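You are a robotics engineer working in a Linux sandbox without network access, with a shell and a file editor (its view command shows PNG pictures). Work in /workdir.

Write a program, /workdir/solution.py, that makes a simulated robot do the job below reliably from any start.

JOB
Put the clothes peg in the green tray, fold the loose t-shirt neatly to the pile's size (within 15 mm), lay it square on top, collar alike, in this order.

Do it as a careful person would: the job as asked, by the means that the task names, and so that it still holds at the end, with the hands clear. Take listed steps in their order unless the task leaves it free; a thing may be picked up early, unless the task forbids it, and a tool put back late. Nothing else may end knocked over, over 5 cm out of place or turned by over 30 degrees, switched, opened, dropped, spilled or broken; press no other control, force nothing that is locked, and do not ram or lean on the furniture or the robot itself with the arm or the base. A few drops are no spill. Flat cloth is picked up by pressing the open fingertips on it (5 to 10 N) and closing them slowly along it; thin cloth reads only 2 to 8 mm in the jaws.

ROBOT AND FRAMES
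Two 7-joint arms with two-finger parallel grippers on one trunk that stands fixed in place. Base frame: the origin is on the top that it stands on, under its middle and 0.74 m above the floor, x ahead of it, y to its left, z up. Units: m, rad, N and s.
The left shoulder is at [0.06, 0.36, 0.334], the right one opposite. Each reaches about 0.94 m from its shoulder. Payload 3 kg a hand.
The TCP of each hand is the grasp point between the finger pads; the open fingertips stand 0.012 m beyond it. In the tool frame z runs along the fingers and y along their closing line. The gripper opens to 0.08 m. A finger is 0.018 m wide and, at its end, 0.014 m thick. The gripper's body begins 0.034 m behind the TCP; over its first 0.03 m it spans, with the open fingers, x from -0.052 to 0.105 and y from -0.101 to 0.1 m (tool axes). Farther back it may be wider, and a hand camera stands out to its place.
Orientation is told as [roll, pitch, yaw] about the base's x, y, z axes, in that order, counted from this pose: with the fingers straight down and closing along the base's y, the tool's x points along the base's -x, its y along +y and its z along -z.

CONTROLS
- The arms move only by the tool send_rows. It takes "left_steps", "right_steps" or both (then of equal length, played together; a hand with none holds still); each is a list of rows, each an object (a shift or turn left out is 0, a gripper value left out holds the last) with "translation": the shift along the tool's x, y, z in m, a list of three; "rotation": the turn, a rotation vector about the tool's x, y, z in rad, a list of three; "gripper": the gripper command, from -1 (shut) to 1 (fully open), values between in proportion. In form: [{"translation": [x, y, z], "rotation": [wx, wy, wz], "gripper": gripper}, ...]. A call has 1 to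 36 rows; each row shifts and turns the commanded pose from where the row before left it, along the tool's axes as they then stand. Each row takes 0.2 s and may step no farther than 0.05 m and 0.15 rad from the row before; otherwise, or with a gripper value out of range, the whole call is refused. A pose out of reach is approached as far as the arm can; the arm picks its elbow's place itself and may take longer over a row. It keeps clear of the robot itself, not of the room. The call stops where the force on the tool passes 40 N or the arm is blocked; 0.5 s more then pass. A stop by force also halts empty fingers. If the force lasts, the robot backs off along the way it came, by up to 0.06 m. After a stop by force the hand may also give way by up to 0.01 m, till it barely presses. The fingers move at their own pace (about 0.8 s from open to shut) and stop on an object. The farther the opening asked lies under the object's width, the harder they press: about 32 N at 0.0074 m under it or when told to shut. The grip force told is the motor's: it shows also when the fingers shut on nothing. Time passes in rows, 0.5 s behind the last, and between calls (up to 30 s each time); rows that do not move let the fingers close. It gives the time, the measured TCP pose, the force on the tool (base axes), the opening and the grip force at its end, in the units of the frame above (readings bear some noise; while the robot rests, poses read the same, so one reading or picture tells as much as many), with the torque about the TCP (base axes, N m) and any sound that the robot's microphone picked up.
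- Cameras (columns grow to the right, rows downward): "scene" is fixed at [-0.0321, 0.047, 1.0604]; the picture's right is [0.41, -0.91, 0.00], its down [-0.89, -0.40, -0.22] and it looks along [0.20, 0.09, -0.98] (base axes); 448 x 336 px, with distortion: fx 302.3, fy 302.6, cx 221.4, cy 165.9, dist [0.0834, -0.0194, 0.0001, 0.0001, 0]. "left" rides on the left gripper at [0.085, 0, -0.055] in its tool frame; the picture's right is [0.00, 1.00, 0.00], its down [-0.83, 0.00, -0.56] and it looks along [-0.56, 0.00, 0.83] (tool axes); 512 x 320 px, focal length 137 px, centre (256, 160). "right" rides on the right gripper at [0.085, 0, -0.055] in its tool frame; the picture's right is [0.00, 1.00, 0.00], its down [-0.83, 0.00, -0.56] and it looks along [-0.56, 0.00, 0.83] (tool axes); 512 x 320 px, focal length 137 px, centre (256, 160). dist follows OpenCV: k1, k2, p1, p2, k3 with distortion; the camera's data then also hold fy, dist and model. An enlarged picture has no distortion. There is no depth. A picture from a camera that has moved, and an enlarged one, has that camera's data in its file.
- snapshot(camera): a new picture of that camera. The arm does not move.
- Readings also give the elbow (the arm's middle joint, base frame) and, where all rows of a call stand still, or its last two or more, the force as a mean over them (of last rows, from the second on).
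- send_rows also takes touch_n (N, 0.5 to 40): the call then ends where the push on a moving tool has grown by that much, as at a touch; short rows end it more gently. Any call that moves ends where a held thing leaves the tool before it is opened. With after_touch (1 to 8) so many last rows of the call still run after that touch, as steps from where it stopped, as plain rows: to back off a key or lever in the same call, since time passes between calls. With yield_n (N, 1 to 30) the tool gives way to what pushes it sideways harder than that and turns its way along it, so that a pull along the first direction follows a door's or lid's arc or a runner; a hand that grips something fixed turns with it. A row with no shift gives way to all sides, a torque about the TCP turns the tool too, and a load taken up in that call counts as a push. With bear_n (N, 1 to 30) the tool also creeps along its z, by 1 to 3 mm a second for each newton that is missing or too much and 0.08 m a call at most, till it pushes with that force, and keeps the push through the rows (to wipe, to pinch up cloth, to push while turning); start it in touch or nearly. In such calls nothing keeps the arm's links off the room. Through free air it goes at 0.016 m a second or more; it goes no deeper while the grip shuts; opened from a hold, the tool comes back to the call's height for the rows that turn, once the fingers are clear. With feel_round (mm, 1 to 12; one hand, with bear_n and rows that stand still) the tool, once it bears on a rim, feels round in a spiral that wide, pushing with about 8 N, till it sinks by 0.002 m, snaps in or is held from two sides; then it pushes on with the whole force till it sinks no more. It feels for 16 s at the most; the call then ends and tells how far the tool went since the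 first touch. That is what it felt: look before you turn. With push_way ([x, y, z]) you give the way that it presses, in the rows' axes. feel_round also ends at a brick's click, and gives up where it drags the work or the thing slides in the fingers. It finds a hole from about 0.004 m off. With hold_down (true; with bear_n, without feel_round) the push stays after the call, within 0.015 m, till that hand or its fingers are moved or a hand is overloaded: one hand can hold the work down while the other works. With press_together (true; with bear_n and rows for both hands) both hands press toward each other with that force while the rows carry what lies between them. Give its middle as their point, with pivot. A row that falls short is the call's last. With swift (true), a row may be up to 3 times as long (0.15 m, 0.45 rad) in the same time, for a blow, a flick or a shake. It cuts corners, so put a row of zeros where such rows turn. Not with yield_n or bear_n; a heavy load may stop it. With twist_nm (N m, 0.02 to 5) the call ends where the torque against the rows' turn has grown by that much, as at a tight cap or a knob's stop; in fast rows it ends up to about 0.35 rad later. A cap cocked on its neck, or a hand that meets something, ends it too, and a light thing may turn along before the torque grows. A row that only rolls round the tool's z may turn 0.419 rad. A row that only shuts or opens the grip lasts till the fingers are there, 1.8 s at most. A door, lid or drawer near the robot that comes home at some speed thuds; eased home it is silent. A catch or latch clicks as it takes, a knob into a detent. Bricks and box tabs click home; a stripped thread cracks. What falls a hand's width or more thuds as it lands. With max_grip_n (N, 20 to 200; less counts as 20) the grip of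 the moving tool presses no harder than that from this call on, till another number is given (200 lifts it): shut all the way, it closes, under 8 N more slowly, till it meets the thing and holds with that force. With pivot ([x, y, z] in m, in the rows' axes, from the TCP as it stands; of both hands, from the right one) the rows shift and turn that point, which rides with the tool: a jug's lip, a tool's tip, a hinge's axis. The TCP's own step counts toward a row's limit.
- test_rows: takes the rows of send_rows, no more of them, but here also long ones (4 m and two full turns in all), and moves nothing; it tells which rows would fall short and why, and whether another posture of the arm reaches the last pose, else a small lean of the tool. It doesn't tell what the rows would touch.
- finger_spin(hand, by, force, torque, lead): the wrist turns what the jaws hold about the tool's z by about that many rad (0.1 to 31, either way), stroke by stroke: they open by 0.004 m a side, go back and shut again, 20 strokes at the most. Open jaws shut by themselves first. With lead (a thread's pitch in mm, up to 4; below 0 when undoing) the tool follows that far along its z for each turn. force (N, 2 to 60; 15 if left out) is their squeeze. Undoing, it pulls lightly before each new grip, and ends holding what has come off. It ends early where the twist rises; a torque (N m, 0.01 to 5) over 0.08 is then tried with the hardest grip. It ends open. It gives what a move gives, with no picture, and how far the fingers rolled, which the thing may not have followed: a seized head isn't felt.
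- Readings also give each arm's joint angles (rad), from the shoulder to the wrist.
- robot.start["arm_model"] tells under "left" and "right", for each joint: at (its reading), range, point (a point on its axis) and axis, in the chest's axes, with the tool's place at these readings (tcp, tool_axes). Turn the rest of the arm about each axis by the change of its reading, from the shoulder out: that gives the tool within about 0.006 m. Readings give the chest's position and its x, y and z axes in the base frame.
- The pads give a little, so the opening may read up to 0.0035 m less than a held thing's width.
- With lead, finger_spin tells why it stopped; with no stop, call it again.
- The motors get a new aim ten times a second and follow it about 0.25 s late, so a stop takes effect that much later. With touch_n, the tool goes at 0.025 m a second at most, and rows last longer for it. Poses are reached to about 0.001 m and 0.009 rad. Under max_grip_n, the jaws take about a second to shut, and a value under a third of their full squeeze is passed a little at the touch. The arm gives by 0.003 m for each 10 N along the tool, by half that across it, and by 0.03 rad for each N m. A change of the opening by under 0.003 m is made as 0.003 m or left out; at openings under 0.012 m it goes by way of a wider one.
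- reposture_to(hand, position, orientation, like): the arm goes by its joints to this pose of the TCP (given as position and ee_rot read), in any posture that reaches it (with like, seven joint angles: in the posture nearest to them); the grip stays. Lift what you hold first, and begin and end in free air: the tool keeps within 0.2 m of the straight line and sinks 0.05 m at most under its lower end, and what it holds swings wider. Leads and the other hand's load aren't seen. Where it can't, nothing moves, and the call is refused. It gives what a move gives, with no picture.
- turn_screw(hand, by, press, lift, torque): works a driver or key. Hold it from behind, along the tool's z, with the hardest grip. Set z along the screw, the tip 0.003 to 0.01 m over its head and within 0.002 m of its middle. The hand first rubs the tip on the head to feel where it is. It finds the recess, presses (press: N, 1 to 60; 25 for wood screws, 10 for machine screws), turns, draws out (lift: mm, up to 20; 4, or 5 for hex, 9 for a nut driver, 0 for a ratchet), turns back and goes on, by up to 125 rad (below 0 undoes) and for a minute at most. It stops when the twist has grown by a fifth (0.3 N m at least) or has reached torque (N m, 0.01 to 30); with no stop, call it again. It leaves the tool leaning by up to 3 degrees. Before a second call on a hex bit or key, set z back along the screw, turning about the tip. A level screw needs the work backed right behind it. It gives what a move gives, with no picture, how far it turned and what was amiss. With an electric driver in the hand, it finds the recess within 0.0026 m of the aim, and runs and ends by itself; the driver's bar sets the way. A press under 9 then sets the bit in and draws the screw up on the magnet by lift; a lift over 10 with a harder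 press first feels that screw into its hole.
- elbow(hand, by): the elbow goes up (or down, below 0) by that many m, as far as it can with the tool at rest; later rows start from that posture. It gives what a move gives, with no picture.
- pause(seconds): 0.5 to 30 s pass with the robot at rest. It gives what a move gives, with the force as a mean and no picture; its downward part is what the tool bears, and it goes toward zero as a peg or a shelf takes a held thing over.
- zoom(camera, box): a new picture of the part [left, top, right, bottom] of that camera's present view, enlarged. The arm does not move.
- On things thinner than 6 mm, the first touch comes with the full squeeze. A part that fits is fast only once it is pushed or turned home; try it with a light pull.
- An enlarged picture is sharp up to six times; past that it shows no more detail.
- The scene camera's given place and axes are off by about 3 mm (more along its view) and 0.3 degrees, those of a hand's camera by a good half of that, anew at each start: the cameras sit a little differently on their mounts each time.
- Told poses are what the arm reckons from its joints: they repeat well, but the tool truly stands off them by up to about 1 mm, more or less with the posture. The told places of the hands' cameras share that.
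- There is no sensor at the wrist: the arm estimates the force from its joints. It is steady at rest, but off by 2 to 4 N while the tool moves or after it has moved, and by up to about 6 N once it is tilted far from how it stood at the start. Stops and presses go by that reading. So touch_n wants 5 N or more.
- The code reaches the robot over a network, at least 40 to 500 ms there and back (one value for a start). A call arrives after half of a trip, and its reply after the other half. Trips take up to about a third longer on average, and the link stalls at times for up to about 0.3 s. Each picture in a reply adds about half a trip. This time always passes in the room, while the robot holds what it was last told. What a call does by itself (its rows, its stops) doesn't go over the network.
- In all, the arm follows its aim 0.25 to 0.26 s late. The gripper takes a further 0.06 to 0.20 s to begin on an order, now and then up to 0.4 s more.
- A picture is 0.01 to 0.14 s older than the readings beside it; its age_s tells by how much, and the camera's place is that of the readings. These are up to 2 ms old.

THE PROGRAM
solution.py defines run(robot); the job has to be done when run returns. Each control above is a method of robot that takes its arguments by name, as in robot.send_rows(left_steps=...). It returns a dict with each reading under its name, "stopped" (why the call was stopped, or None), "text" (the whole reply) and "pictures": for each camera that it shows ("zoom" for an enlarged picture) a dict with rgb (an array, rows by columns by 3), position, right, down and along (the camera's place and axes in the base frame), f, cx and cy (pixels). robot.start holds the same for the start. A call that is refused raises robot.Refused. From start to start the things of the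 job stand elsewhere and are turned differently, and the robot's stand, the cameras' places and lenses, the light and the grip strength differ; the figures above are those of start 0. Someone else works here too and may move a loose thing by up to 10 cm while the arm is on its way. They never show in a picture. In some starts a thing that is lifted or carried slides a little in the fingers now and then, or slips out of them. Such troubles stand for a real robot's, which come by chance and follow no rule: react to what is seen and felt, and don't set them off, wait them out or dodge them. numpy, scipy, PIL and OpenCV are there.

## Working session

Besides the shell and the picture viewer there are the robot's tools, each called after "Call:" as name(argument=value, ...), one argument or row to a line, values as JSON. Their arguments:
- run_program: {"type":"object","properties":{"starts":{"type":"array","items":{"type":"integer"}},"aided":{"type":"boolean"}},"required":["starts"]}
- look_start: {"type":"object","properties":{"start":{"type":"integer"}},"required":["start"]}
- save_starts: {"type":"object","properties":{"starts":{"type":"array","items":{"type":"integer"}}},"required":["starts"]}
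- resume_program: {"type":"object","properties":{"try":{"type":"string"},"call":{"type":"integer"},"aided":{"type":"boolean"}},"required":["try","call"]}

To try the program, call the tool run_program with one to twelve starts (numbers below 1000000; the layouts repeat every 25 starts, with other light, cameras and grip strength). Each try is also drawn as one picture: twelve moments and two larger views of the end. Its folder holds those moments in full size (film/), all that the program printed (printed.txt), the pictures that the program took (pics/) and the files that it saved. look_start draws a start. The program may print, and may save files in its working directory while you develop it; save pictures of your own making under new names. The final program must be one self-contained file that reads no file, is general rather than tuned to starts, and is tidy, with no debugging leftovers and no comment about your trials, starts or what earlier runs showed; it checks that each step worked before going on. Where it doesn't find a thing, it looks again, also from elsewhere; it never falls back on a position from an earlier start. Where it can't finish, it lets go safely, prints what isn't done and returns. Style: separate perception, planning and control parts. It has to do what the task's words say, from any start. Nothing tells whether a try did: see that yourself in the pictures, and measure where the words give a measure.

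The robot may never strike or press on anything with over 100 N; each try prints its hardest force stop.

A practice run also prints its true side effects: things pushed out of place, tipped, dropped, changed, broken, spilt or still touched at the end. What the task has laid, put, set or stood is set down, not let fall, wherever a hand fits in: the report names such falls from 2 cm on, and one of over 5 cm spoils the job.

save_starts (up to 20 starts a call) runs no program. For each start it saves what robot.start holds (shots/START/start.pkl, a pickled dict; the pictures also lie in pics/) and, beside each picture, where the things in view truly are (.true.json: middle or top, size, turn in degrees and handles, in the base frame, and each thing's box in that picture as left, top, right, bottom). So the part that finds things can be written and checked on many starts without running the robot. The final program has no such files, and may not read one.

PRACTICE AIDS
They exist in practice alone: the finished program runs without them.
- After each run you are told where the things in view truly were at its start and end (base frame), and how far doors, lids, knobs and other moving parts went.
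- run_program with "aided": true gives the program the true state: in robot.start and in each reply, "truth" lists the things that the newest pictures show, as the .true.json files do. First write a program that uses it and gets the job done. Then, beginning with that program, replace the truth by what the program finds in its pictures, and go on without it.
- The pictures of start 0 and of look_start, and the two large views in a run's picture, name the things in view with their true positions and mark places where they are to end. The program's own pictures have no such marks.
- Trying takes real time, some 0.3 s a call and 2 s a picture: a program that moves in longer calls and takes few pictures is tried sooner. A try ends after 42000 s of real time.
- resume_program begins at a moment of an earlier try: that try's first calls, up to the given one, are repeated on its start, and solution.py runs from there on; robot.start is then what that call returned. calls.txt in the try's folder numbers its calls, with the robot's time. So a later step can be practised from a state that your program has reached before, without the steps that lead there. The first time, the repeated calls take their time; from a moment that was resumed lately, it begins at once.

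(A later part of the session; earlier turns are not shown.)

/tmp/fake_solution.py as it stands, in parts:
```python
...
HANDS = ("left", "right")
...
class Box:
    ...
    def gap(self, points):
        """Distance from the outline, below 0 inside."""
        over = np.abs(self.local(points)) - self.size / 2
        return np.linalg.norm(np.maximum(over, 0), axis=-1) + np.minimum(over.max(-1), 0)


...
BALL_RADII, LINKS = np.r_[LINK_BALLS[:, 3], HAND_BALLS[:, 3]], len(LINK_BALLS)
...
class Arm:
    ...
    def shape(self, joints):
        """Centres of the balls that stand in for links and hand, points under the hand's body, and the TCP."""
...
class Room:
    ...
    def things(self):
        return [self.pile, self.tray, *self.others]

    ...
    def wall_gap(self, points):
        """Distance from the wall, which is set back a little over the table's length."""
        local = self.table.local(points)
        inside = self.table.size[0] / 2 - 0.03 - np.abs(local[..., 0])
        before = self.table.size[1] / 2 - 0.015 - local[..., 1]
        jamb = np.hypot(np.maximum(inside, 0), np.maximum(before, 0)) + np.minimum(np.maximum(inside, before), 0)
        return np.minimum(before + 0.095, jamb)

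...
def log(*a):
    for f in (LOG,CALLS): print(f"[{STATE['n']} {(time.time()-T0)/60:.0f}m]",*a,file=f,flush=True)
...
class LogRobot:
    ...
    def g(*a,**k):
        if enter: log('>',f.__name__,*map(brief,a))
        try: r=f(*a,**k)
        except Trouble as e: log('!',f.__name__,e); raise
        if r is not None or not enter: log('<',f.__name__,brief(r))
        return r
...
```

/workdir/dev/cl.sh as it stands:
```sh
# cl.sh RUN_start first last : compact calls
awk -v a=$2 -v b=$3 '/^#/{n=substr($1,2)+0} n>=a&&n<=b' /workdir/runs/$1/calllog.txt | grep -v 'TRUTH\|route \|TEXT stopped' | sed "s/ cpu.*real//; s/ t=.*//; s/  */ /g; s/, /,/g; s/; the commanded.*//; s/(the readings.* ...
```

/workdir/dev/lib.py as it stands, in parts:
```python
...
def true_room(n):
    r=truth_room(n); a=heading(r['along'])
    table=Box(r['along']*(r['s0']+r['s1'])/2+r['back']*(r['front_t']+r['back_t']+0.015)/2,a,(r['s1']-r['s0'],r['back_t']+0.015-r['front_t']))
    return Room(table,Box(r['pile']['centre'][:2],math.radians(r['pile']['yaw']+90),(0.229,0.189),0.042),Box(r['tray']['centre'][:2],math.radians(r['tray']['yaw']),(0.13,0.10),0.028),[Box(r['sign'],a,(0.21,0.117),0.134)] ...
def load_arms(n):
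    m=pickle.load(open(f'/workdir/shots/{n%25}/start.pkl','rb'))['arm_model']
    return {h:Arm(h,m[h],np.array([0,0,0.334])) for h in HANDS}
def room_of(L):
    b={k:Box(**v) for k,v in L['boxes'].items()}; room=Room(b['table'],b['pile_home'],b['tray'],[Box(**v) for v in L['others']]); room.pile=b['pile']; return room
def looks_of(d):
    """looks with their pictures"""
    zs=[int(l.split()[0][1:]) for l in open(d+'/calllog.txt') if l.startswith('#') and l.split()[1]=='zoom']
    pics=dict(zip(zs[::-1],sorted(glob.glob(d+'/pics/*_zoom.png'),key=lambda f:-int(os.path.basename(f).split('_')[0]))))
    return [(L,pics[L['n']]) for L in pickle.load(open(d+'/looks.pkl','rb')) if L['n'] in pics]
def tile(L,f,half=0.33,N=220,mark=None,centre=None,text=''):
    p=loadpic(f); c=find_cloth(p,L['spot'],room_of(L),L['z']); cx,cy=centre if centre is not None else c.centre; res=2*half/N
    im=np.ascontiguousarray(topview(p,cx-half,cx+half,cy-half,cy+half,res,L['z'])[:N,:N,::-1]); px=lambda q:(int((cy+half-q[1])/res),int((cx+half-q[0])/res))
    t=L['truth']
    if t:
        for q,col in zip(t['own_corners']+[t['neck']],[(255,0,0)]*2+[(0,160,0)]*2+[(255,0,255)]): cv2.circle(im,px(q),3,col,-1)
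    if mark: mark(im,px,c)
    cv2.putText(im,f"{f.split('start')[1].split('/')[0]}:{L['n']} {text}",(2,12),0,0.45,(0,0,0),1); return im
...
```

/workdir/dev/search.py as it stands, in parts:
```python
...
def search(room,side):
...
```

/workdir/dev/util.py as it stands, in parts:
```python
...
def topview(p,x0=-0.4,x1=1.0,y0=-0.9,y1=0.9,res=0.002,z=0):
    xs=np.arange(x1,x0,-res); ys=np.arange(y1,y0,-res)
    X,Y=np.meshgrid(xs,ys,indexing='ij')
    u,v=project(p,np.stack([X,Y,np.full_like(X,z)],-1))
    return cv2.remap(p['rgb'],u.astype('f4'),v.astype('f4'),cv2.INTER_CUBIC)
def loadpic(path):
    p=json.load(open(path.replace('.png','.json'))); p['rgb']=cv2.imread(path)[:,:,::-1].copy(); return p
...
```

```bash
cd /workdir/dev; C=120 sh cl.sh 060_start100 194 195 | grep -v '^\['; C=120 sh cl.sh 060_start101 64 64| grep -v '^\['; C=120 sh cl.sh 060_start102 85 86| grep -v '^\['; C=120 sh cl.sh 060_start102 369 370| grep -v '^\['; C=120 sh cl.sh 060_start109 256 257| grep -v '^\['; grep -n -B3 'did not get to' ../runs/060_start105/log.txt | cut -c1-150 | head -5; J=" " sh cl.sh 060_start109 1 1; cat > t1.py <<'E'
from lib import *
for n in range(25):
    room=true_room(n); arms=load_arms(n); o=[]
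    for h in HANDS:
        b=arms[h].shape(arms[h].zero)[0]; g=room.wall_gap(b[:,:2])-BALL_RADII
        if g.min()<0.06: o.append((h,g.argmin(),round(g.min(),3),arms[h].zero))
    if o: print(n,o)
L=[l for l in pickle.load(open('/workdir/runs/060_start103/looks.pkl','rb')) if l['n']<=166][-1]; r=room_of(L)
for t in r.things(): print(t.centre,t.size,t.height,t.gap(np.array([0.337,0.3])))
E
python3 t1.py
```

```text
#194 send_rows 5 83.4s
 right p=[0.3026,-0.0838,0.0169] rot=[-0.001,0.135,1.571] F=[-2.7,1.9,6.3] w=0.0073 g=3.3 
#195 send_rows 32 13.2s
 right p=[0.303,-0.0852,0.1365] rot=[0.009,0.082,1.536] F=[-1.4,-0.1,-2.3] w=0.0 g=14.0 
#64 send_rows 25 44.4s
 left p=[0.262,0.0342,0.2356] rot=[0.26,-0.035,-0.803] F=[-1.8,0.6,-1.4] w=0.0022 g=29.7 
 right p=[0.3487,-0.3027,0.092] rot=[-0.061,0.311,0.459] F=[-0.3,0.1,-2.9] w=0.0 g=17.8 
#85 send_rows 5 122.3s
 right p=[0.3434,0.1186,0.0168] rot=[-0.01,-0.003,1.949] F=[1.4,-2.9,6.1] w=0.0073 g=3.0 
#86 send_rows 29 25.4s
 right p=[0.3416,0.1174,0.1155] rot=[-0.068,-0.05,1.932] F=[1.3,-3.5,-0.4] w=0.0 g=10.1 
#369 send_rows 5 126.4s
 right p=[0.5201,0.2421,0.0646] rot=[-0.007,-0.13,2.44] F=[-1.3,-2.8,11.2] w=0.0086 g=4.1 
#370 send_rows 30 21.1s
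 right p=[0.5208,0.239,0.1882] rot=[-0.082,-0.25,2.51] F=[0.8,0.3,0.4] w=0.0 g=14.4 
#256 send_rows 5 187.9s
 right p=[0.1649,-0.0749,0.0185] rot=[0.002,0.276,1.747] F=[1.2,-1.9,11.5] w=0.0074 g=7.1 
#257 send_rows 32 42.0s
 right p=[0.21,0.0023,0.3608] rot=[-0.085,0.426,2.217] F=[-1.5,-0.5,1.2] w=0.0 g=22.2 
22-[77 11m] > spread_by  (Corner([ 0.121 -0.136],0.9),Corner([0.529 0.13 ],1.8))
23-[77 11m] choose [0.008, 0.004, -0.084, -0.003, 0.008] 5 {'left': ([0.131, -0.126], [0.259, 0.315]), 'right': ([0.515, 0.125], [0.105, -0.108])}
24-[82 12m] shut {'left': '31/5N', 'right': '32/2N'}
25:[86 16m] ! spread_by what was carried did not get to its place
#1 reposture_to left 2.4s
 left p=[0.3448,0.4762,0.2544] rot=[0.003,-0.004,1.368] F=[2.0,0.3,-2.6] w=0.08 g=0.1 J=[0.106,-0.763,-0.538,2.89,-0.443,0.988,1.325]
4 [('left', np.int64(1), np.float64(0.054), array([ 0.657,  0.481,  0.078,  1.53 , -0.04 ,  1.132,  0.742]))]
5 [('left', np.int64(5), np.float64(0.011), array([-0.462, -1.024,  0.109,  2.854,  0.095,  1.31 , -0.433]))]
11 [('left', np.int64(5), np.float64(0.026), array([-0.171, -0.858, -0.286,  2.803, -0.232,  1.187, -0.271]))]
14 [('left', np.int64(5), np.float64(0.006), array([ 0.029, -0.764, -0.508,  2.864, -0.405,  1.013, -0.13 ]))]
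15 [('left', np.int64(1), np.float64(0.054), array([ 0.703,  0.417, -0.047,  1.521,  0.02 ,  1.203,  0.653]))]
17 [('left', np.int64(5), np.float64(0.008), array([ 0.014, -0.757, -0.516,  2.823, -0.405,  1.042, -0.163]))]
21 [('left', np.int64(1), np.float64(0.054), array([ 0.674,  0.434,  0.075,  1.602, -0.035,  1.107,  0.757]))]
[0.633 0.301] [0.226 0.188] 0.042 0.15636222871188782
[0.335 0.394] [0.129 0.099] 0.028 0.0128738670839185
[0.3   0.702] [0.329 0.202] 0.15 0.23010649708338027
```

```bash
cd /workdir/dev; cat > t2.py <<'E'
import re,glob,collections
rows=[]
for d in sorted(glob.glob('/workdir/runs/0[56]*_start*')):
    try: txt=open(d+'/calllog.txt').read()
    except: continue
    calls=re.split(r'\n(?=#\d+ )',txt)
    for i,c in enumerate(calls[:-1]):
        if '] shut {' in c:
            for h,w,g in re.findall(r'(left|right) p=.*? w=([\d.]+) g=([\d.]+)',c):
                m=re.search(h+r' p=\[.*?, .*?, (.*?)\].*? w=([\d.]+) g=([\d.]+)',calls[i+1])
                if m and float(m[2])<0.013 and float(w)<0.0098: rows.append((float(g),round(float(w)*1e4),round(float(m[2])*1e4),re.search(r'cpu ([\d.]+)',calls[i+1])[1]))
lo=[r for r in rows if r[0]<12]; hi=[r for r in rows if r[0]>=12]
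print(len(lo),len(hi),'lost',sum(r[2]<7 for r in lo),sum(r[2]<7 for r in hi))
print(' '.join(f'{r[1]}/{r[0]:.0f}>{r[2]}' for r in sorted(lo,key=lambda r:r[1])))
print([r for r in hi if r[2]<7]); print(sorted((r[1],r[2]) for r in hi if r[1]<19))
E
python3 t2.py; python3 - <<'E'
import sys; sys.path.insert(0,'/workdir/dev')
from lib import *
room=true_room(9); arms=load_arms(9); print(arms['left'].zero)
for q in ([0.106,-0.763,-0.538,2.89,-0.443,0.988,1.325],[0.072,-0.75,-0.506,2.896,-0.412,0.972,-2.585]):
    b=arms['left'].shape(np.array(q))[0]; print(room.wall_gap(b[:,:2])-BALL_RADII)
E
grep -l 'leant' ../runs/*/calllog.txt | tr '\n' ' '; grep -h 'leant' ../runs/0[456]*/calllog.txt | cut -c1-100 | sort | uniq -c
```

```text
194 609 lost 7 1
14/0>0 18/8>18 22/10>20 23/10>22 25/9>24 25/5>23 26/7>26 26/4>21 26/3>20 27/12>27 29/10>29 29/8>27 29/10>29 29/5>20 29/4>29 29/8>26 29/6>27 30/6>29 30/9>30 30/2>30 30/6>29 30/5>29 30/6>30 30/7>26 31/10>29 31/5>30 31/3>17 32/7>30 32/6>31 32/10>29 32/7>29 33/6>23 33/12>30 34/11>31 34/5>31 34/4>31 35/8>32 35/6>32 35/5>31 35/6>35 36/3>52 36/8>34 36/4>34 36/5>23 36/10>34 37/10>37 37/6>37 37/7>36 37/11>36 37/4>34 37/6>37 37/6>37 38/10>36 38/6>38 38/7>36 39/11>36 39/6>39 39/5>36 39/8>39 39/5>35 40/10>40 40/5>24 40/10>32 40/6>37 40/11>37 40/7>40 40/10>33 40/8>34 40/7>37 41/6>38 41/11>38 41/8>41 41/5>41 41/7>41 41/4>30 41/4>34 41/8>39 42/8>42 42/10>38 42/6>39 42/3>29 42/6>39 42/11>42 43/11>38 43/9>43 43/9>36 43/10>40 43/12>40 44/8>42 44/6>44 44/5>37 44/9>41 44/9>44 45/9>43 46/10>43 46/8>43 46/6>32 47/10>45 47/6>35 47/4>46 47/6>40 48/3>31 48/6>48 48/4>24 48/6>46 49/9>49 49/11>47 50/7>46 51/5>32 53/7>53 53/4>49 53/6>53 55/4>20 60/4>22 61/4>32 61/10>41 63/4>36 63/5>55 64/3>39 65/2>31 66/4>43 67/4>25 67/4>42 67/4>25 68/5>32 68/5>28 68/4>25 68/3>39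 68/3>24 68/4>47 69/3>18 69/3>25 69/7>56 70/6>41 70/6>44 70/8>37 70/4>44 70/5>32 70/5>32 70/3>0 70/4>44 70/6>36 71/5>37 71/4>34 71/10>65 72/6>36 72/3>38 73/3>0 73/6>37 73/6>44 73/3>0 74/6>44 74/4>37 74/4>37 74/7>0 75/4>31 75/3>0 75/11>44 76/5>29 76/3>41 76/3>37 77/7>37 78/4>25 78/4>42 78/7>73 79/6>43 79/4>46 79/7>27 79/5>50 82/5>47 83/7>76 83/4>44 83/5>52 83/6>37 83/2>34 83/3>40 83/4>40 84/4>34 84/7>80 86/7>78 86/4>0 87/5>43 88/10>76 88/5>27 88/1>88 88/4>51 88/3>39 89/6>41 89/4>53 90/4>45 92/0>92 92/0>90 94/0>92 96/0>96
[(28.2, 15, 0, '0.7')]
[(12, 12), (13, 13), (15, 0), (15, 15), (17, 17), (17, 17), (17, 17), (18, 18), (18, 18), (18, 18), (18, 18)]
[-0.334 -0.743 -0.015  2.697 -0.011  1.186 -0.341]
[ 0.245  0.157  0.138  0.079  0.093 -0.     0.099  0.187  0.286  0.322  0.266  0.325  0.284  0.393  0.392  0.326  0.321]
[0.247 0.155 0.141 0.084 0.101 0.007 0.106 0.192 0.291 0.324 0.267 0.325 0.402 0.274 0.36  0.325 0.32 ]
../runs/031_start0/calllog.txt ../runs/031_start11/calllog.txt ../runs/031_start14/calllog.txt ../runs/031_start17/calllog.txt ../runs/060_start109/calllog.txt       1     TEXT the left forearm leant on something, up to 30 N | stopped (left hand): the arm was blocked 
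```

```bash
cd /workdir/dev; grep 'rehearsed\|parking_place\|flat? ' ../runs/060_start103/log.txt | sed 's/,\[0. 0.\]//g; s/  */ /g' | cut -c1-170 | head -8; cat > seq.py <<'E'
from lib import *
import re
rows=[]; N=int(os.environ.get('N',150))
for a in sys.argv[1:]:
    r,s=a.split(':'); d=glob.glob(f'/workdir/runs/{r}_start{s}')[0]; log=open(d+'/log.txt').read(); LL={L['n']:(L,f) for L,f in looks_of(d) if L['stage']=='lay_flat'}; row=[]
    for m in re.finditer(r'\[(\d+) (\d+)m\] > (hang|spread|lay|fold)_',log):
        if int(m[1]) in LL:
            row.append(tile(*LL.pop(int(m[1])),0.33,N,text=f'{m[2]}m {m[3][0]}'))
            if m[3]=='fold': rows.append(row); row=[]
    if row and os.environ.get('ALL'): rows.append(row)
T=[t for row in rows for t in row+[row[0][:,:6]*0]]; lines=[[]]
for row in rows:
    im=np.hstack(row+[row[0][:,:12]*0])
    if sum(x.shape[1] for x in lines[-1])+im.shape[1]>1950: lines.append([])
    lines[-1].append(im)
lines=[np.hstack(l) for l in lines if l]; W=max(l.shape[1] for l in lines)
cv2.imwrite('/tmp/t.png',np.vstack([np.pad(l,((0,4),(0,W-l.shape[1]),(0,0))) for l in lines]))
E
python3 seq.py $(for s in 100 101 102 103 104 105 106 107 108 109 110 111; do echo 060:$s; done)
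```

```text
[49 2m] < parking_place Box([0.639 0.307],126,[0.226 0.188])
[70 2m] < rehearsed ((Box([0.26 0.24],310),1),(Box([0.22 0.2 ],310),1))
[96 17m] < rehearsed ((Box([ 0.203 -0.025],45),1),(Box([0.19 0.013],40),1),(Box([ 0.253 -0.062],55),1))
[113 25m] flat? False Shape(Box([ 0.195 -0.028],41)) neck [ 0.398 -0.012] sides [0.161 0.162 0.168 0.154 0.15 0.132]
[130 32m] flat? False Shape(Box([ 0.191 -0.034],42)) neck [ 0.39 -0.024] sides [0.158 0.157 0.169 0.157 0.156 0.154]
[166 48m] flat? True Shape(Box([ 0.198 -0.038],44)) neck [0.427 0. ] sides [0.157 0.157 0.171 0.157 0.156 0.17 ]
[328 83m] < parking_place Box([0.639 0.307],126,[0.226 0.188])
[348 83m] < rehearsed ((Box([0.26 0.24],310),1),(Box([0.22 0.2 ],310),1))
```

View /tmp/t.png

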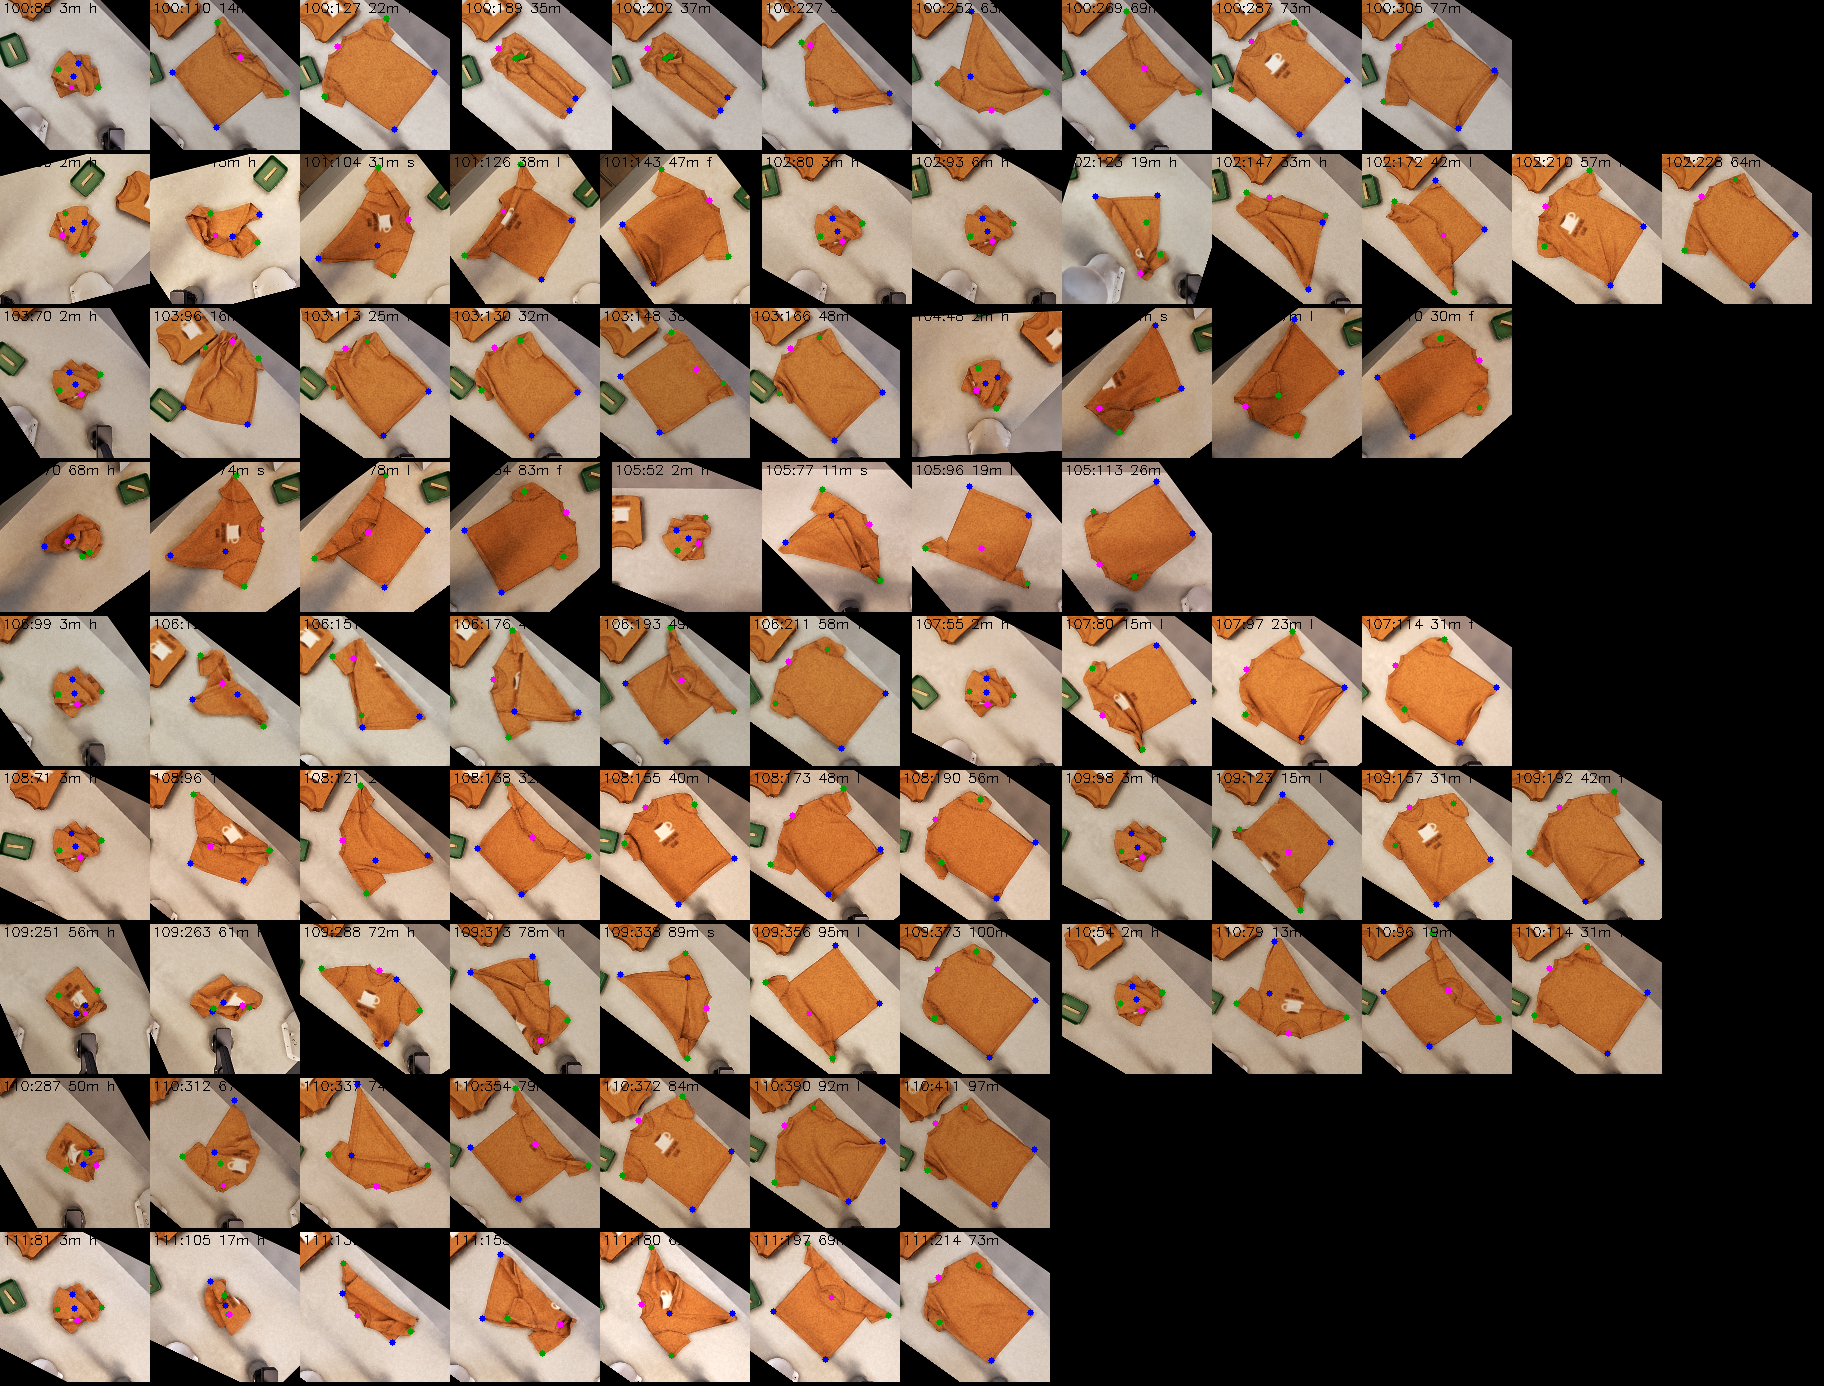

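```bash
cd /workdir/dev; n=$(grep 'GAVE UP' ../runs/060_start102/log.txt | sed 's/\[//; s/ .*//'); J=" " C=190 sh cl.sh 060_start102 371 $n | grep -v 'TRANSIT\|^#.*send_rows 1 ' | sed 's/F=[^ ]*//; s/w=.*J/J/' | uniq | awk '!s[$0]++' | head -24; echo; n=$(grep 'GAVE UP' ../runs/060_start101/log.txt | sed 's/\[//; s/ .*//');  J=" " C=190 sh cl.sh 060_start101 $((n-5)) $n | grep -v '^#.*send_rows 1 ' | sed 's/F=[^ ]*//; s/w=.*J/J/; s/array//g' | awk '!s[$0]++' | head -22; echo; awk '/^\[180 /,/^\[287 /' ../runs/060_start110/log.txt | grep 'see_pile\|way\|drag_pile' | sed 's/  */ /g' | cut -c1-130
```

```text
 left p=[0.3405,0.797,0.2997] rot=[-0.003,-0.002,1.002]  J=[-0.817,-0.049,-0.183,2.215,-0.005,0.974,0.007]
 right p=[0.521,0.2392,0.1883] rot=[-0.082,-0.25,2.51]  J=[0.84,0.775,0.035,1.309,0.272,1.011,-1.777]
#373 reposture_to right 2.5s
 right p=[0.4464,-0.5241,0.3001] rot=[0.001,0.0,-0.398]  J=[-0.38,-0.347,-0.021,2.527,-0.007,0.962,0.002]
#374 reposture_to left 2.9s
 left p=[0.2788,-0.0434,0.4065] rot=[0.0,0.251,-1.077]  J=[1.058,-0.152,0.016,2.011,0.002,1.534,-0.003]
#375 snapshot left 0.5s
#376 zoom left 0.4s
[376 84m] cloth None hem None
#377 reposture_to left 0.8s
 left p=[0.2504,-0.0521,0.4652] rot=[-0.002,0.248,-1.136]  J=[1.077,-0.171,0.056,1.883,0.009,1.677,-0.007]
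#378 snapshot left 0.4s
#379 zoom left 0.4s
[379 84m] cloth None hem None
#380 reposture_to left 1.5s
 left p=[0.454,0.1505,0.4796] rot=[0.002,0.248,-0.491]  J=[0.497,-0.19,-0.007,1.866,-0.002,1.714,0.0]
#381 snapshot left 0.4s
#382 zoom left 0.4s
[382 84m] cloth None hem None
#383 reposture_to left 1.7s
 left p=[0.1099,0.0757,0.4801] rot=[-0.002,0.249,-1.396]  J=[1.347,-0.672,0.033,2.276,0.017,1.787,-0.023]
#384 reposture_to right 1.0s
 right p=[0.4794,-0.3596,0.3] rot=[0.0,-0.002,0.0]  J=[0.0,-0.349,0.0,2.531,0.0,0.96,0.002]
#385 snapshot left 0.5s

#306 reposture_to right 1.4s
 right p=[0.1353,0.0914,0.3] rot=[0.003,-0.003,2.066]  J=[1.37,-0.23,0.033,2.416,0.016,0.956,-0.674]
[306 98m] reposture_to REFUSED it found no way there; nothing moved
#307 reposture_to right 1.3s
 right p=[0.1351,0.0914,0.3002] rot=[0.0,0.002,1.864]  J=[1.412,-0.23,-0.005,2.414,-0.002,0.96,-0.457]
[307 98m] reposture_to REFUSED it found no way there; nothing moved
#308 reposture_to right 1.1s
 right p=[0.1349,0.0909,0.2999] rot=[0.002,0.002,1.726]  J=[1.393,-0.232,0.012,2.416,0.003,0.96,-0.325]
[308 98m] reposture_to REFUSED it found no way there; nothing moved
#309 reposture_to left 1.8s
 left p=[0.4103,-0.0896,0.4786] rot=[0.003,0.251,-0.911]  J=[0.834,0.225,0.089,1.358,-0.021,1.81,0.01]
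[309 98m] reposture_to REFUSED it found no way there; nothing moved
[309 98m] TRANSIT 0.0 {'left': ([ 0.409,-0.087,0.48 ,0.004,0.25 ,-0.91 ]),'right': ([0.135,0.09 ,0.299,0.001,0.004,1.729])} {'right': ([ 0.407,-0.597,0.3 ,0. ,0. ,-0.6 ]),'lef
#310 send_rows 2 1.1s
 right p=[0.1845,0.0413,0.3003] rot=[0.003,-0.002,1.73]  J=[1.328,-0.349,-0.058,2.527,-0.021,0.962,-0.443]
[310 98m] TRANSIT -0.004 {'left': ([ 0.409,-0.087,0.479,0.002,0.252,-0.911]),'right': ([ 0.185,0.041,0.301,0.002,-0.002,1.729])} {'right': ([ 0.407,-0.597,0.3 ,0. ,0. ,-0.6 ])
[310 98m] reposture_to REFUSED it found no way there; nothing moved
#311 reposture_to right 1.0s
 right p=[0.185,0.0408,0.3001] rot=[0.002,0.002,1.586]  J=[1.26,-0.347,0.007,2.527,0.003,0.963,-0.321]
[311 98m] reposture_to REFUSED it found no way there; nothing moved
[311 98m] ! lay_flat the arms found no free way
[311 98m] GAVE UP the arms found no free way

[180 46m] < see_pile Box([0.652 0.343],125,[0.228 0.188])
[180 46m] > drag_pile Box([0.426 0.207],235,[0.228 0.188]) 
[180 46m] way 1 0.0s ['left'] [[569, 286, 160], [494, 230, 196], [426, 207, 235]]
[188 46m] < see_pile Box([0.608 0.318],140,[0.227 0.191])
[188 46m] way 1 0.0s ['left'] [[532, 266, 174], [458, 234, 208], [426, 207, 235]]
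[196 47m] < see_pile Box([0.574 0.303],154,[0.234 0.224])
[196 47m] way 1 0.0s ['left'] [[523, 275, 197], [426, 207, 235]]
[204 47m] < see_pile Box([0.538 0.29 ],-177,[0.236 0.229])
[204 47m] way 1 0.0s ['left'] [[503, 246, 214], [426, 207, 235]]
[212 47m] < see_pile Box([0.527 0.272],16,[0.247 0.238])
[212 47m] way 1 0.0s ['left'] [[426, 207, 235]]
[221 48m] < see_pile Box([0.454 0.212],-62,[0.245 0.249])
[221 48m] way 1 0.0s ['left'] [[426, 207, 235]]
[235 48m] ! see_pile the pile was not found again
[235 48m] ! drag_pile the pile was not found again
[240 48m] > drag_pile Box([0.65 0.342],125,[0.228 0.188]) 
[240 48m] way 1 0.0s ['left'] [[584, 291, 168], [650, 342, 125]]
[249 49m] < see_pile Box([0.512 0.278],37,[0.253 0.237])
[249 49m] way 1 0.0s ['left'] [[650, 342, 125]]
[259 49m] < see_pile Box([0.601 0.298],-67,[0.242 0.247])
[259 49m] way 1 0.0s ['left'] [[650, 342, 125]]
[267 49m] < see_pile Box([0.618 0.311],-60,[0.241 0.245])
[267 49m] way 1 0.0s ['left'] [[650, 342, 125]]
[275 50m] < see_pile Box([0.636 0.33 ],-53,[0.241 0.242])
[275 50m] way 1 0.0s ['left'] [[650, 342, 125]]
[283 50m] < see_pile Box([0.642 0.337],-51,[0.241 0.242])
[283 50m] < drag_pile True
```

```bash
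cd /workdir/dev; for x in "110 183 184" "110 191 192" "110 199 200" "111 280 281" "111 288 289" "107 177 178" "107 185 186"; do set -- $x; C=100 sh cl.sh 060_start$1 $2 $3 | grep 'p=' | sed 's/w=.*//' | tr '\n' ' '; echo; done; for s in 102 105 107 108 111; do echo "== $s"; awk '/package_fault/{f=1} f&&/see_pile|way /{print} /stack_fault/{exit}' ../runs/060_start$s/log.txt | sed 's/  */ /g; s/^\[[^]]*\] //; s/< see_pile Box//; s/way.*\] \[\[/ →[/; s/\], \[.*/]/' | tr '\n' ' ' | cut -c1-620; echo; done; cat > t3.py <<'E'
from lib import *
d='/workdir/runs/060_start110'
zs=[int(l.split()[0][1:]) for l in open(d+'/calllog.txt') if l.startswith('#') and l.split()[1]=='zoom']
pics=dict(zip(zs,sorted(glob.glob(d+'/pics/*_zoom.png'))))
T=[np.ascontiguousarray(topview(loadpic(pics[n]),0.25,0.85,0.0,0.6,0.0025,0.03)[:240,:240,::-1]) for n in (180,188,196,204,212,221,283)]
cv2.imwrite('/tmp/t.png',np.hstack(T))
E
python3 t3.py
```

```text
 left p=[0.6603,0.3488,0.0532] rot=[-0.003,0.004,-0.461] F=[0.6,0.7,4.1]   left p=[0.5648,0.2836,0.0515] rot=[-0.001,-0.009,0.314] F=[0.0,1.1,0.5]  
 left p=[0.6156,0.3226,0.0539] rot=[0.0,-0.003,-0.516] F=[1.0,0.4,1.4]   left p=[0.5277,0.263,0.0517] rot=[0.002,0.002,0.263] F=[0.5,-0.3,1.7]  
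 left p=[0.5782,0.3057,0.0526] rot=[-0.002,0.004,-0.626] F=[-0.7,2.0,1.7]   left p=[0.5203,0.2738,0.0509] rot=[-0.002,0.0,0.351] F=[1.1,1.4,3.2]  
 left p=[0.699,0.3872,0.0533] rot=[-0.002,0.004,-0.377] F=[0.8,-0.8,1.5]   left p=[0.5956,0.3125,0.0513] rot=[0.0,-0.012,0.358] F=[2.2,0.5,2.6]  
 left p=[0.6275,0.3439,0.0524] rot=[0.002,0.002,-0.457] F=[0.4,-0.7,2.8]   left p=[0.5226,0.2726,0.0513] rot=[0.0,-0.004,0.272] F=[-1.3,0.3,4.8]  
 left p=[0.6738,0.3585,0.0538] rot=[0.005,0.0,-0.452] F=[-0.4,0.3,0.7]   left p=[0.6372,0.3393,0.0517] rot=[0.0,-0.002,0.419] F=[0.8,1.4,3.5]  
 left p=[0.667,0.3534,0.053] rot=[0.004,-0.002,-0.543] F=[0.1,2.1,1.3]   left p=[0.493,0.3129,0.0513] rot=[0.0,-0.002,0.47] F=[0.7,2.5,4.6]  
== 102
([0.649 0.325],136,[0.226 0.185])  →[517, 222, 179] ([0.533 0.24 ],180,[0.227 0.186])  →[446, 178, 224]] ([0.47 0.2 ],-146,[0.225 0.191])  →[446, 178, 224]] ([0.457 0.186],-141,[0.223 0.191])  →[446, 178, 224]] ([0.453 0.181],-139,[0.223 0.191]) reposture_to REFUSED it found no way there; nothing moved 

== 105
([0.471 0.505],181,[0.228 0.189])  →[356, 357, 222] ([0.383 0.4 ],-158,[0.227 0.193])  →[352, 311, 236] ([0.367 0.339],-143,[0.226 0.196])  →[331, 268, 247] ([0.333 0.281],-120,[0.226 0.198])  →[293, 136, 272] ([0.3 0.177],-104,[0.227 0.198])  →[278, 126, 276] ([0.28 0.137],-88,[0.227 0.198])  →[246, 10, 308]] ([0.246 0.035],-58,[0.228 0.197])  →[246, 10, 308]] ([0.247 0.017],-55,[0.228 0.196]) reposture_to REFUSED it found no way there; nothing moved 

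== 107
([0.671 0.356],130,[0.226 0.187])  →[641, 341, 168] ([0.651 0.35 ],148,[0.227 0.188])  →[500, 314, 194] ([0.529 0.332],-175,[0.227 0.19 ])  →[428, 257, 212] ([0.445 0.273],-152,[0.226 0.195])  →[381, 232, 238]] ([0.41 0.25],-138,[0.225 0.196])  →[381, 232, 238]] ([0.392 0.238],-128,[0.225 0.197])  →[381, 232, 238]] ([0.387 0.234],-126,[0.225 0.197])  →[381, 232, 238]] ([0.386 0.234],-126,[0.225 0.197]) 

== 108
([0.655 0.362],150,[0.226 0.188])  →[520, 218, 195] ([0.528 0.236],-164,[0.226 0.191])  →[391, 214, 238]] ([0.441 0.23 ],-138,[0.225 0.194])  →[391, 214, 238]] ([0.4 0.219],-124,[0.224 0.193]) 

== 111
([0.69 0.381],131,[0.229 0.187])  →[600, 316, 163] ([0.619 0.338],160,[0.229 0.188])  →[527, 275, 192] ([0.548 0.297],-174,[0.229 0.191])  →[428, 204, 230]] ([0.448 0.223],-137,[0.226 0.194])  →[428, 204, 230]] ([0.435 0.209],-133,[0.226 0.194]) reposture_to REFUSED it found no way there; nothing moved 
```

View /tmp/t.png

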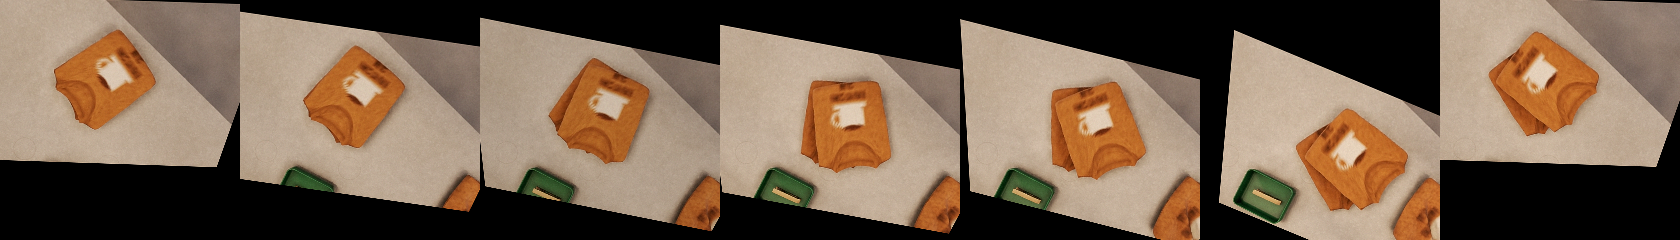

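```bash
cd /workdir; grep -n -A22 '^def find_pile' src/20_see.py; grep -n -A6 '^def nearest_blob' src/20_see.py; sed -n '/^class TopView/,/^def around/p' src/20_see.py | grep 'def \|self\.[a-z]* =' | head -20; cat dev/ed.py; cat dev/all.sh
```

```text
186:def find_pile(picture, spot, height=PILE_HEIGHT):
187-    """The box round a folded shirt, its first axis toward the collar, and the share of the box that the shirt fills."""
188-    view = TopView(picture, around(spot, 0.5), height - PILE_HEIGHT / 2, 0.001)
189-    cloth = ndimage.binary_fill_holes(view.warmth > CLOTH_WARMTH)
190-    depth = ndimage.distance_transform_edt(cloth) * view.step
191-    core = nearest_blob(view, view.blobs(depth > 0.055, 1e-4), spot)
192-    if core is None:
193-        return None, 0.0
194-    blob = cloth & (ndimage.distance_transform_edt(~core) * view.step < 0.09)
195-    blob = view.blobs(view.opened(blob, 0.008), 0)[0]
196-    if (view.grown(blob, 0.003) & ~view.seen).any():
197-        return None, 0.0
198-    points = view.points[blob]
199-    box = box_around(points, height=height)
200-    for _ in range(2):
201-        along, across = box.local(view.outline(blob)).T
202-        sides = [(np.abs(along) < 0.35 * box.size[0]) & (sign * across > 0) for sign in (1, -1)]
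203-        slope = np.mean([np.polyfit(along[side], across[side], 1)[0] for side in sides])
204-        box = box_around(points, box.angle + slope, height)
205-    along = box.local(points)[:, 0]
206-    if along[np.abs(along) > box.size[0] / 2 - 0.02].mean() > 0:
207-        box.angle = wrap(box.angle + math.pi)
208-    return box, len(points) * view.step ** 2 / box.size.prod()
174:def nearest_blob(view, blobs, spot):
175-    return min(blobs, key=lambda blob: dist(view.points[blob].mean(0), spot), default=None)
176-
177-
178-def find_tray(picture, spot):
179-    view = TopView(picture, around(spot, 0.4), TRAY_HEIGHT)
180-    blob = nearest_blob(view, view.blobs(view.opened(view.closed(view.greenness > 0.06, 0.008), 0.006), 0.007), spot)
    def __init__(self, picture, area, z=0.0, step=0.002):
        self.area, self.step = area, step
        self.local = np.stack(np.meshgrid(*[np.arange(-s / 2, s / 2, step) for s in area.size], indexing="ij"), -1)
        self.points = area.world(self.local)
        columns, rows, self.seen = project(picture, np.insert(self.points, 2, z, axis=-1))
        self.tint = rgb / (np.median(rgb[sample], 0) if sample.any() else 180)
        self.brightness = self.tint.mean(-1)
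        self.warmth = np.where(self.seen, (red - blue) / (red + blue), 0)
        self.greenness = np.where(self.seen, (green - np.maximum(red, blue)) / (green + red), 0)
    def opened(self, mask, radius):
    def closed(self, mask, radius):
    def grown(self, mask, radius):
    def blobs(self, mask, least_area):
    def outline(self, mask):
def box_around(points, angle=None, height=0.0):
def long_axis(points):
    def __init__(self, pictures):
        self.views = [TopView(picture, Box((0.3, 0.0), 0.0, (1.9, 2.3)), 0.0, 0.005) for picture in pictures]
        self.grid, self.points = self.views[0], self.views[0].points
        self.count = sum(view.seen.astype(int) for view in self.views)
def sub(p,*pairs):
    p='/workdir/'+p; s=open(p).read()
    for a,b in zip(pairs[::2],pairs[1::2]):
        assert s.count(a)==1,(p,a,s.count(a)); s=s.replace(a,b)
    open(p,'w').write(s)
def between(p,a,b,new):
    p='/workdir/'+p; s=open(p).read(); assert s.count(a)==1,(a,s.count(a)); i=s.index(a); j=s.index(b,i+1) if b else len(s)
    open(p,'w').write(s[:i]+new+s[j:])
cd /workdir/dev; cat ../src/[1-7]0_*.py hooks.py > /tmp/fake_solution.py; export OMP_NUM_THREADS=1 OPENBLAS_NUM_THREADS=1
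for n in ${L:-0 1 2 3 4 5 6 7 8 9 10 11 12 13 14 15 16 17 18 19 20 21 23 24}; do echo $n; done | xargs -P2 -I{} sh -c "timeout ${T:-90} python fake.py {} $1 2>&1 | tr '\n' ' ' | cut -c1-230; echo"
```

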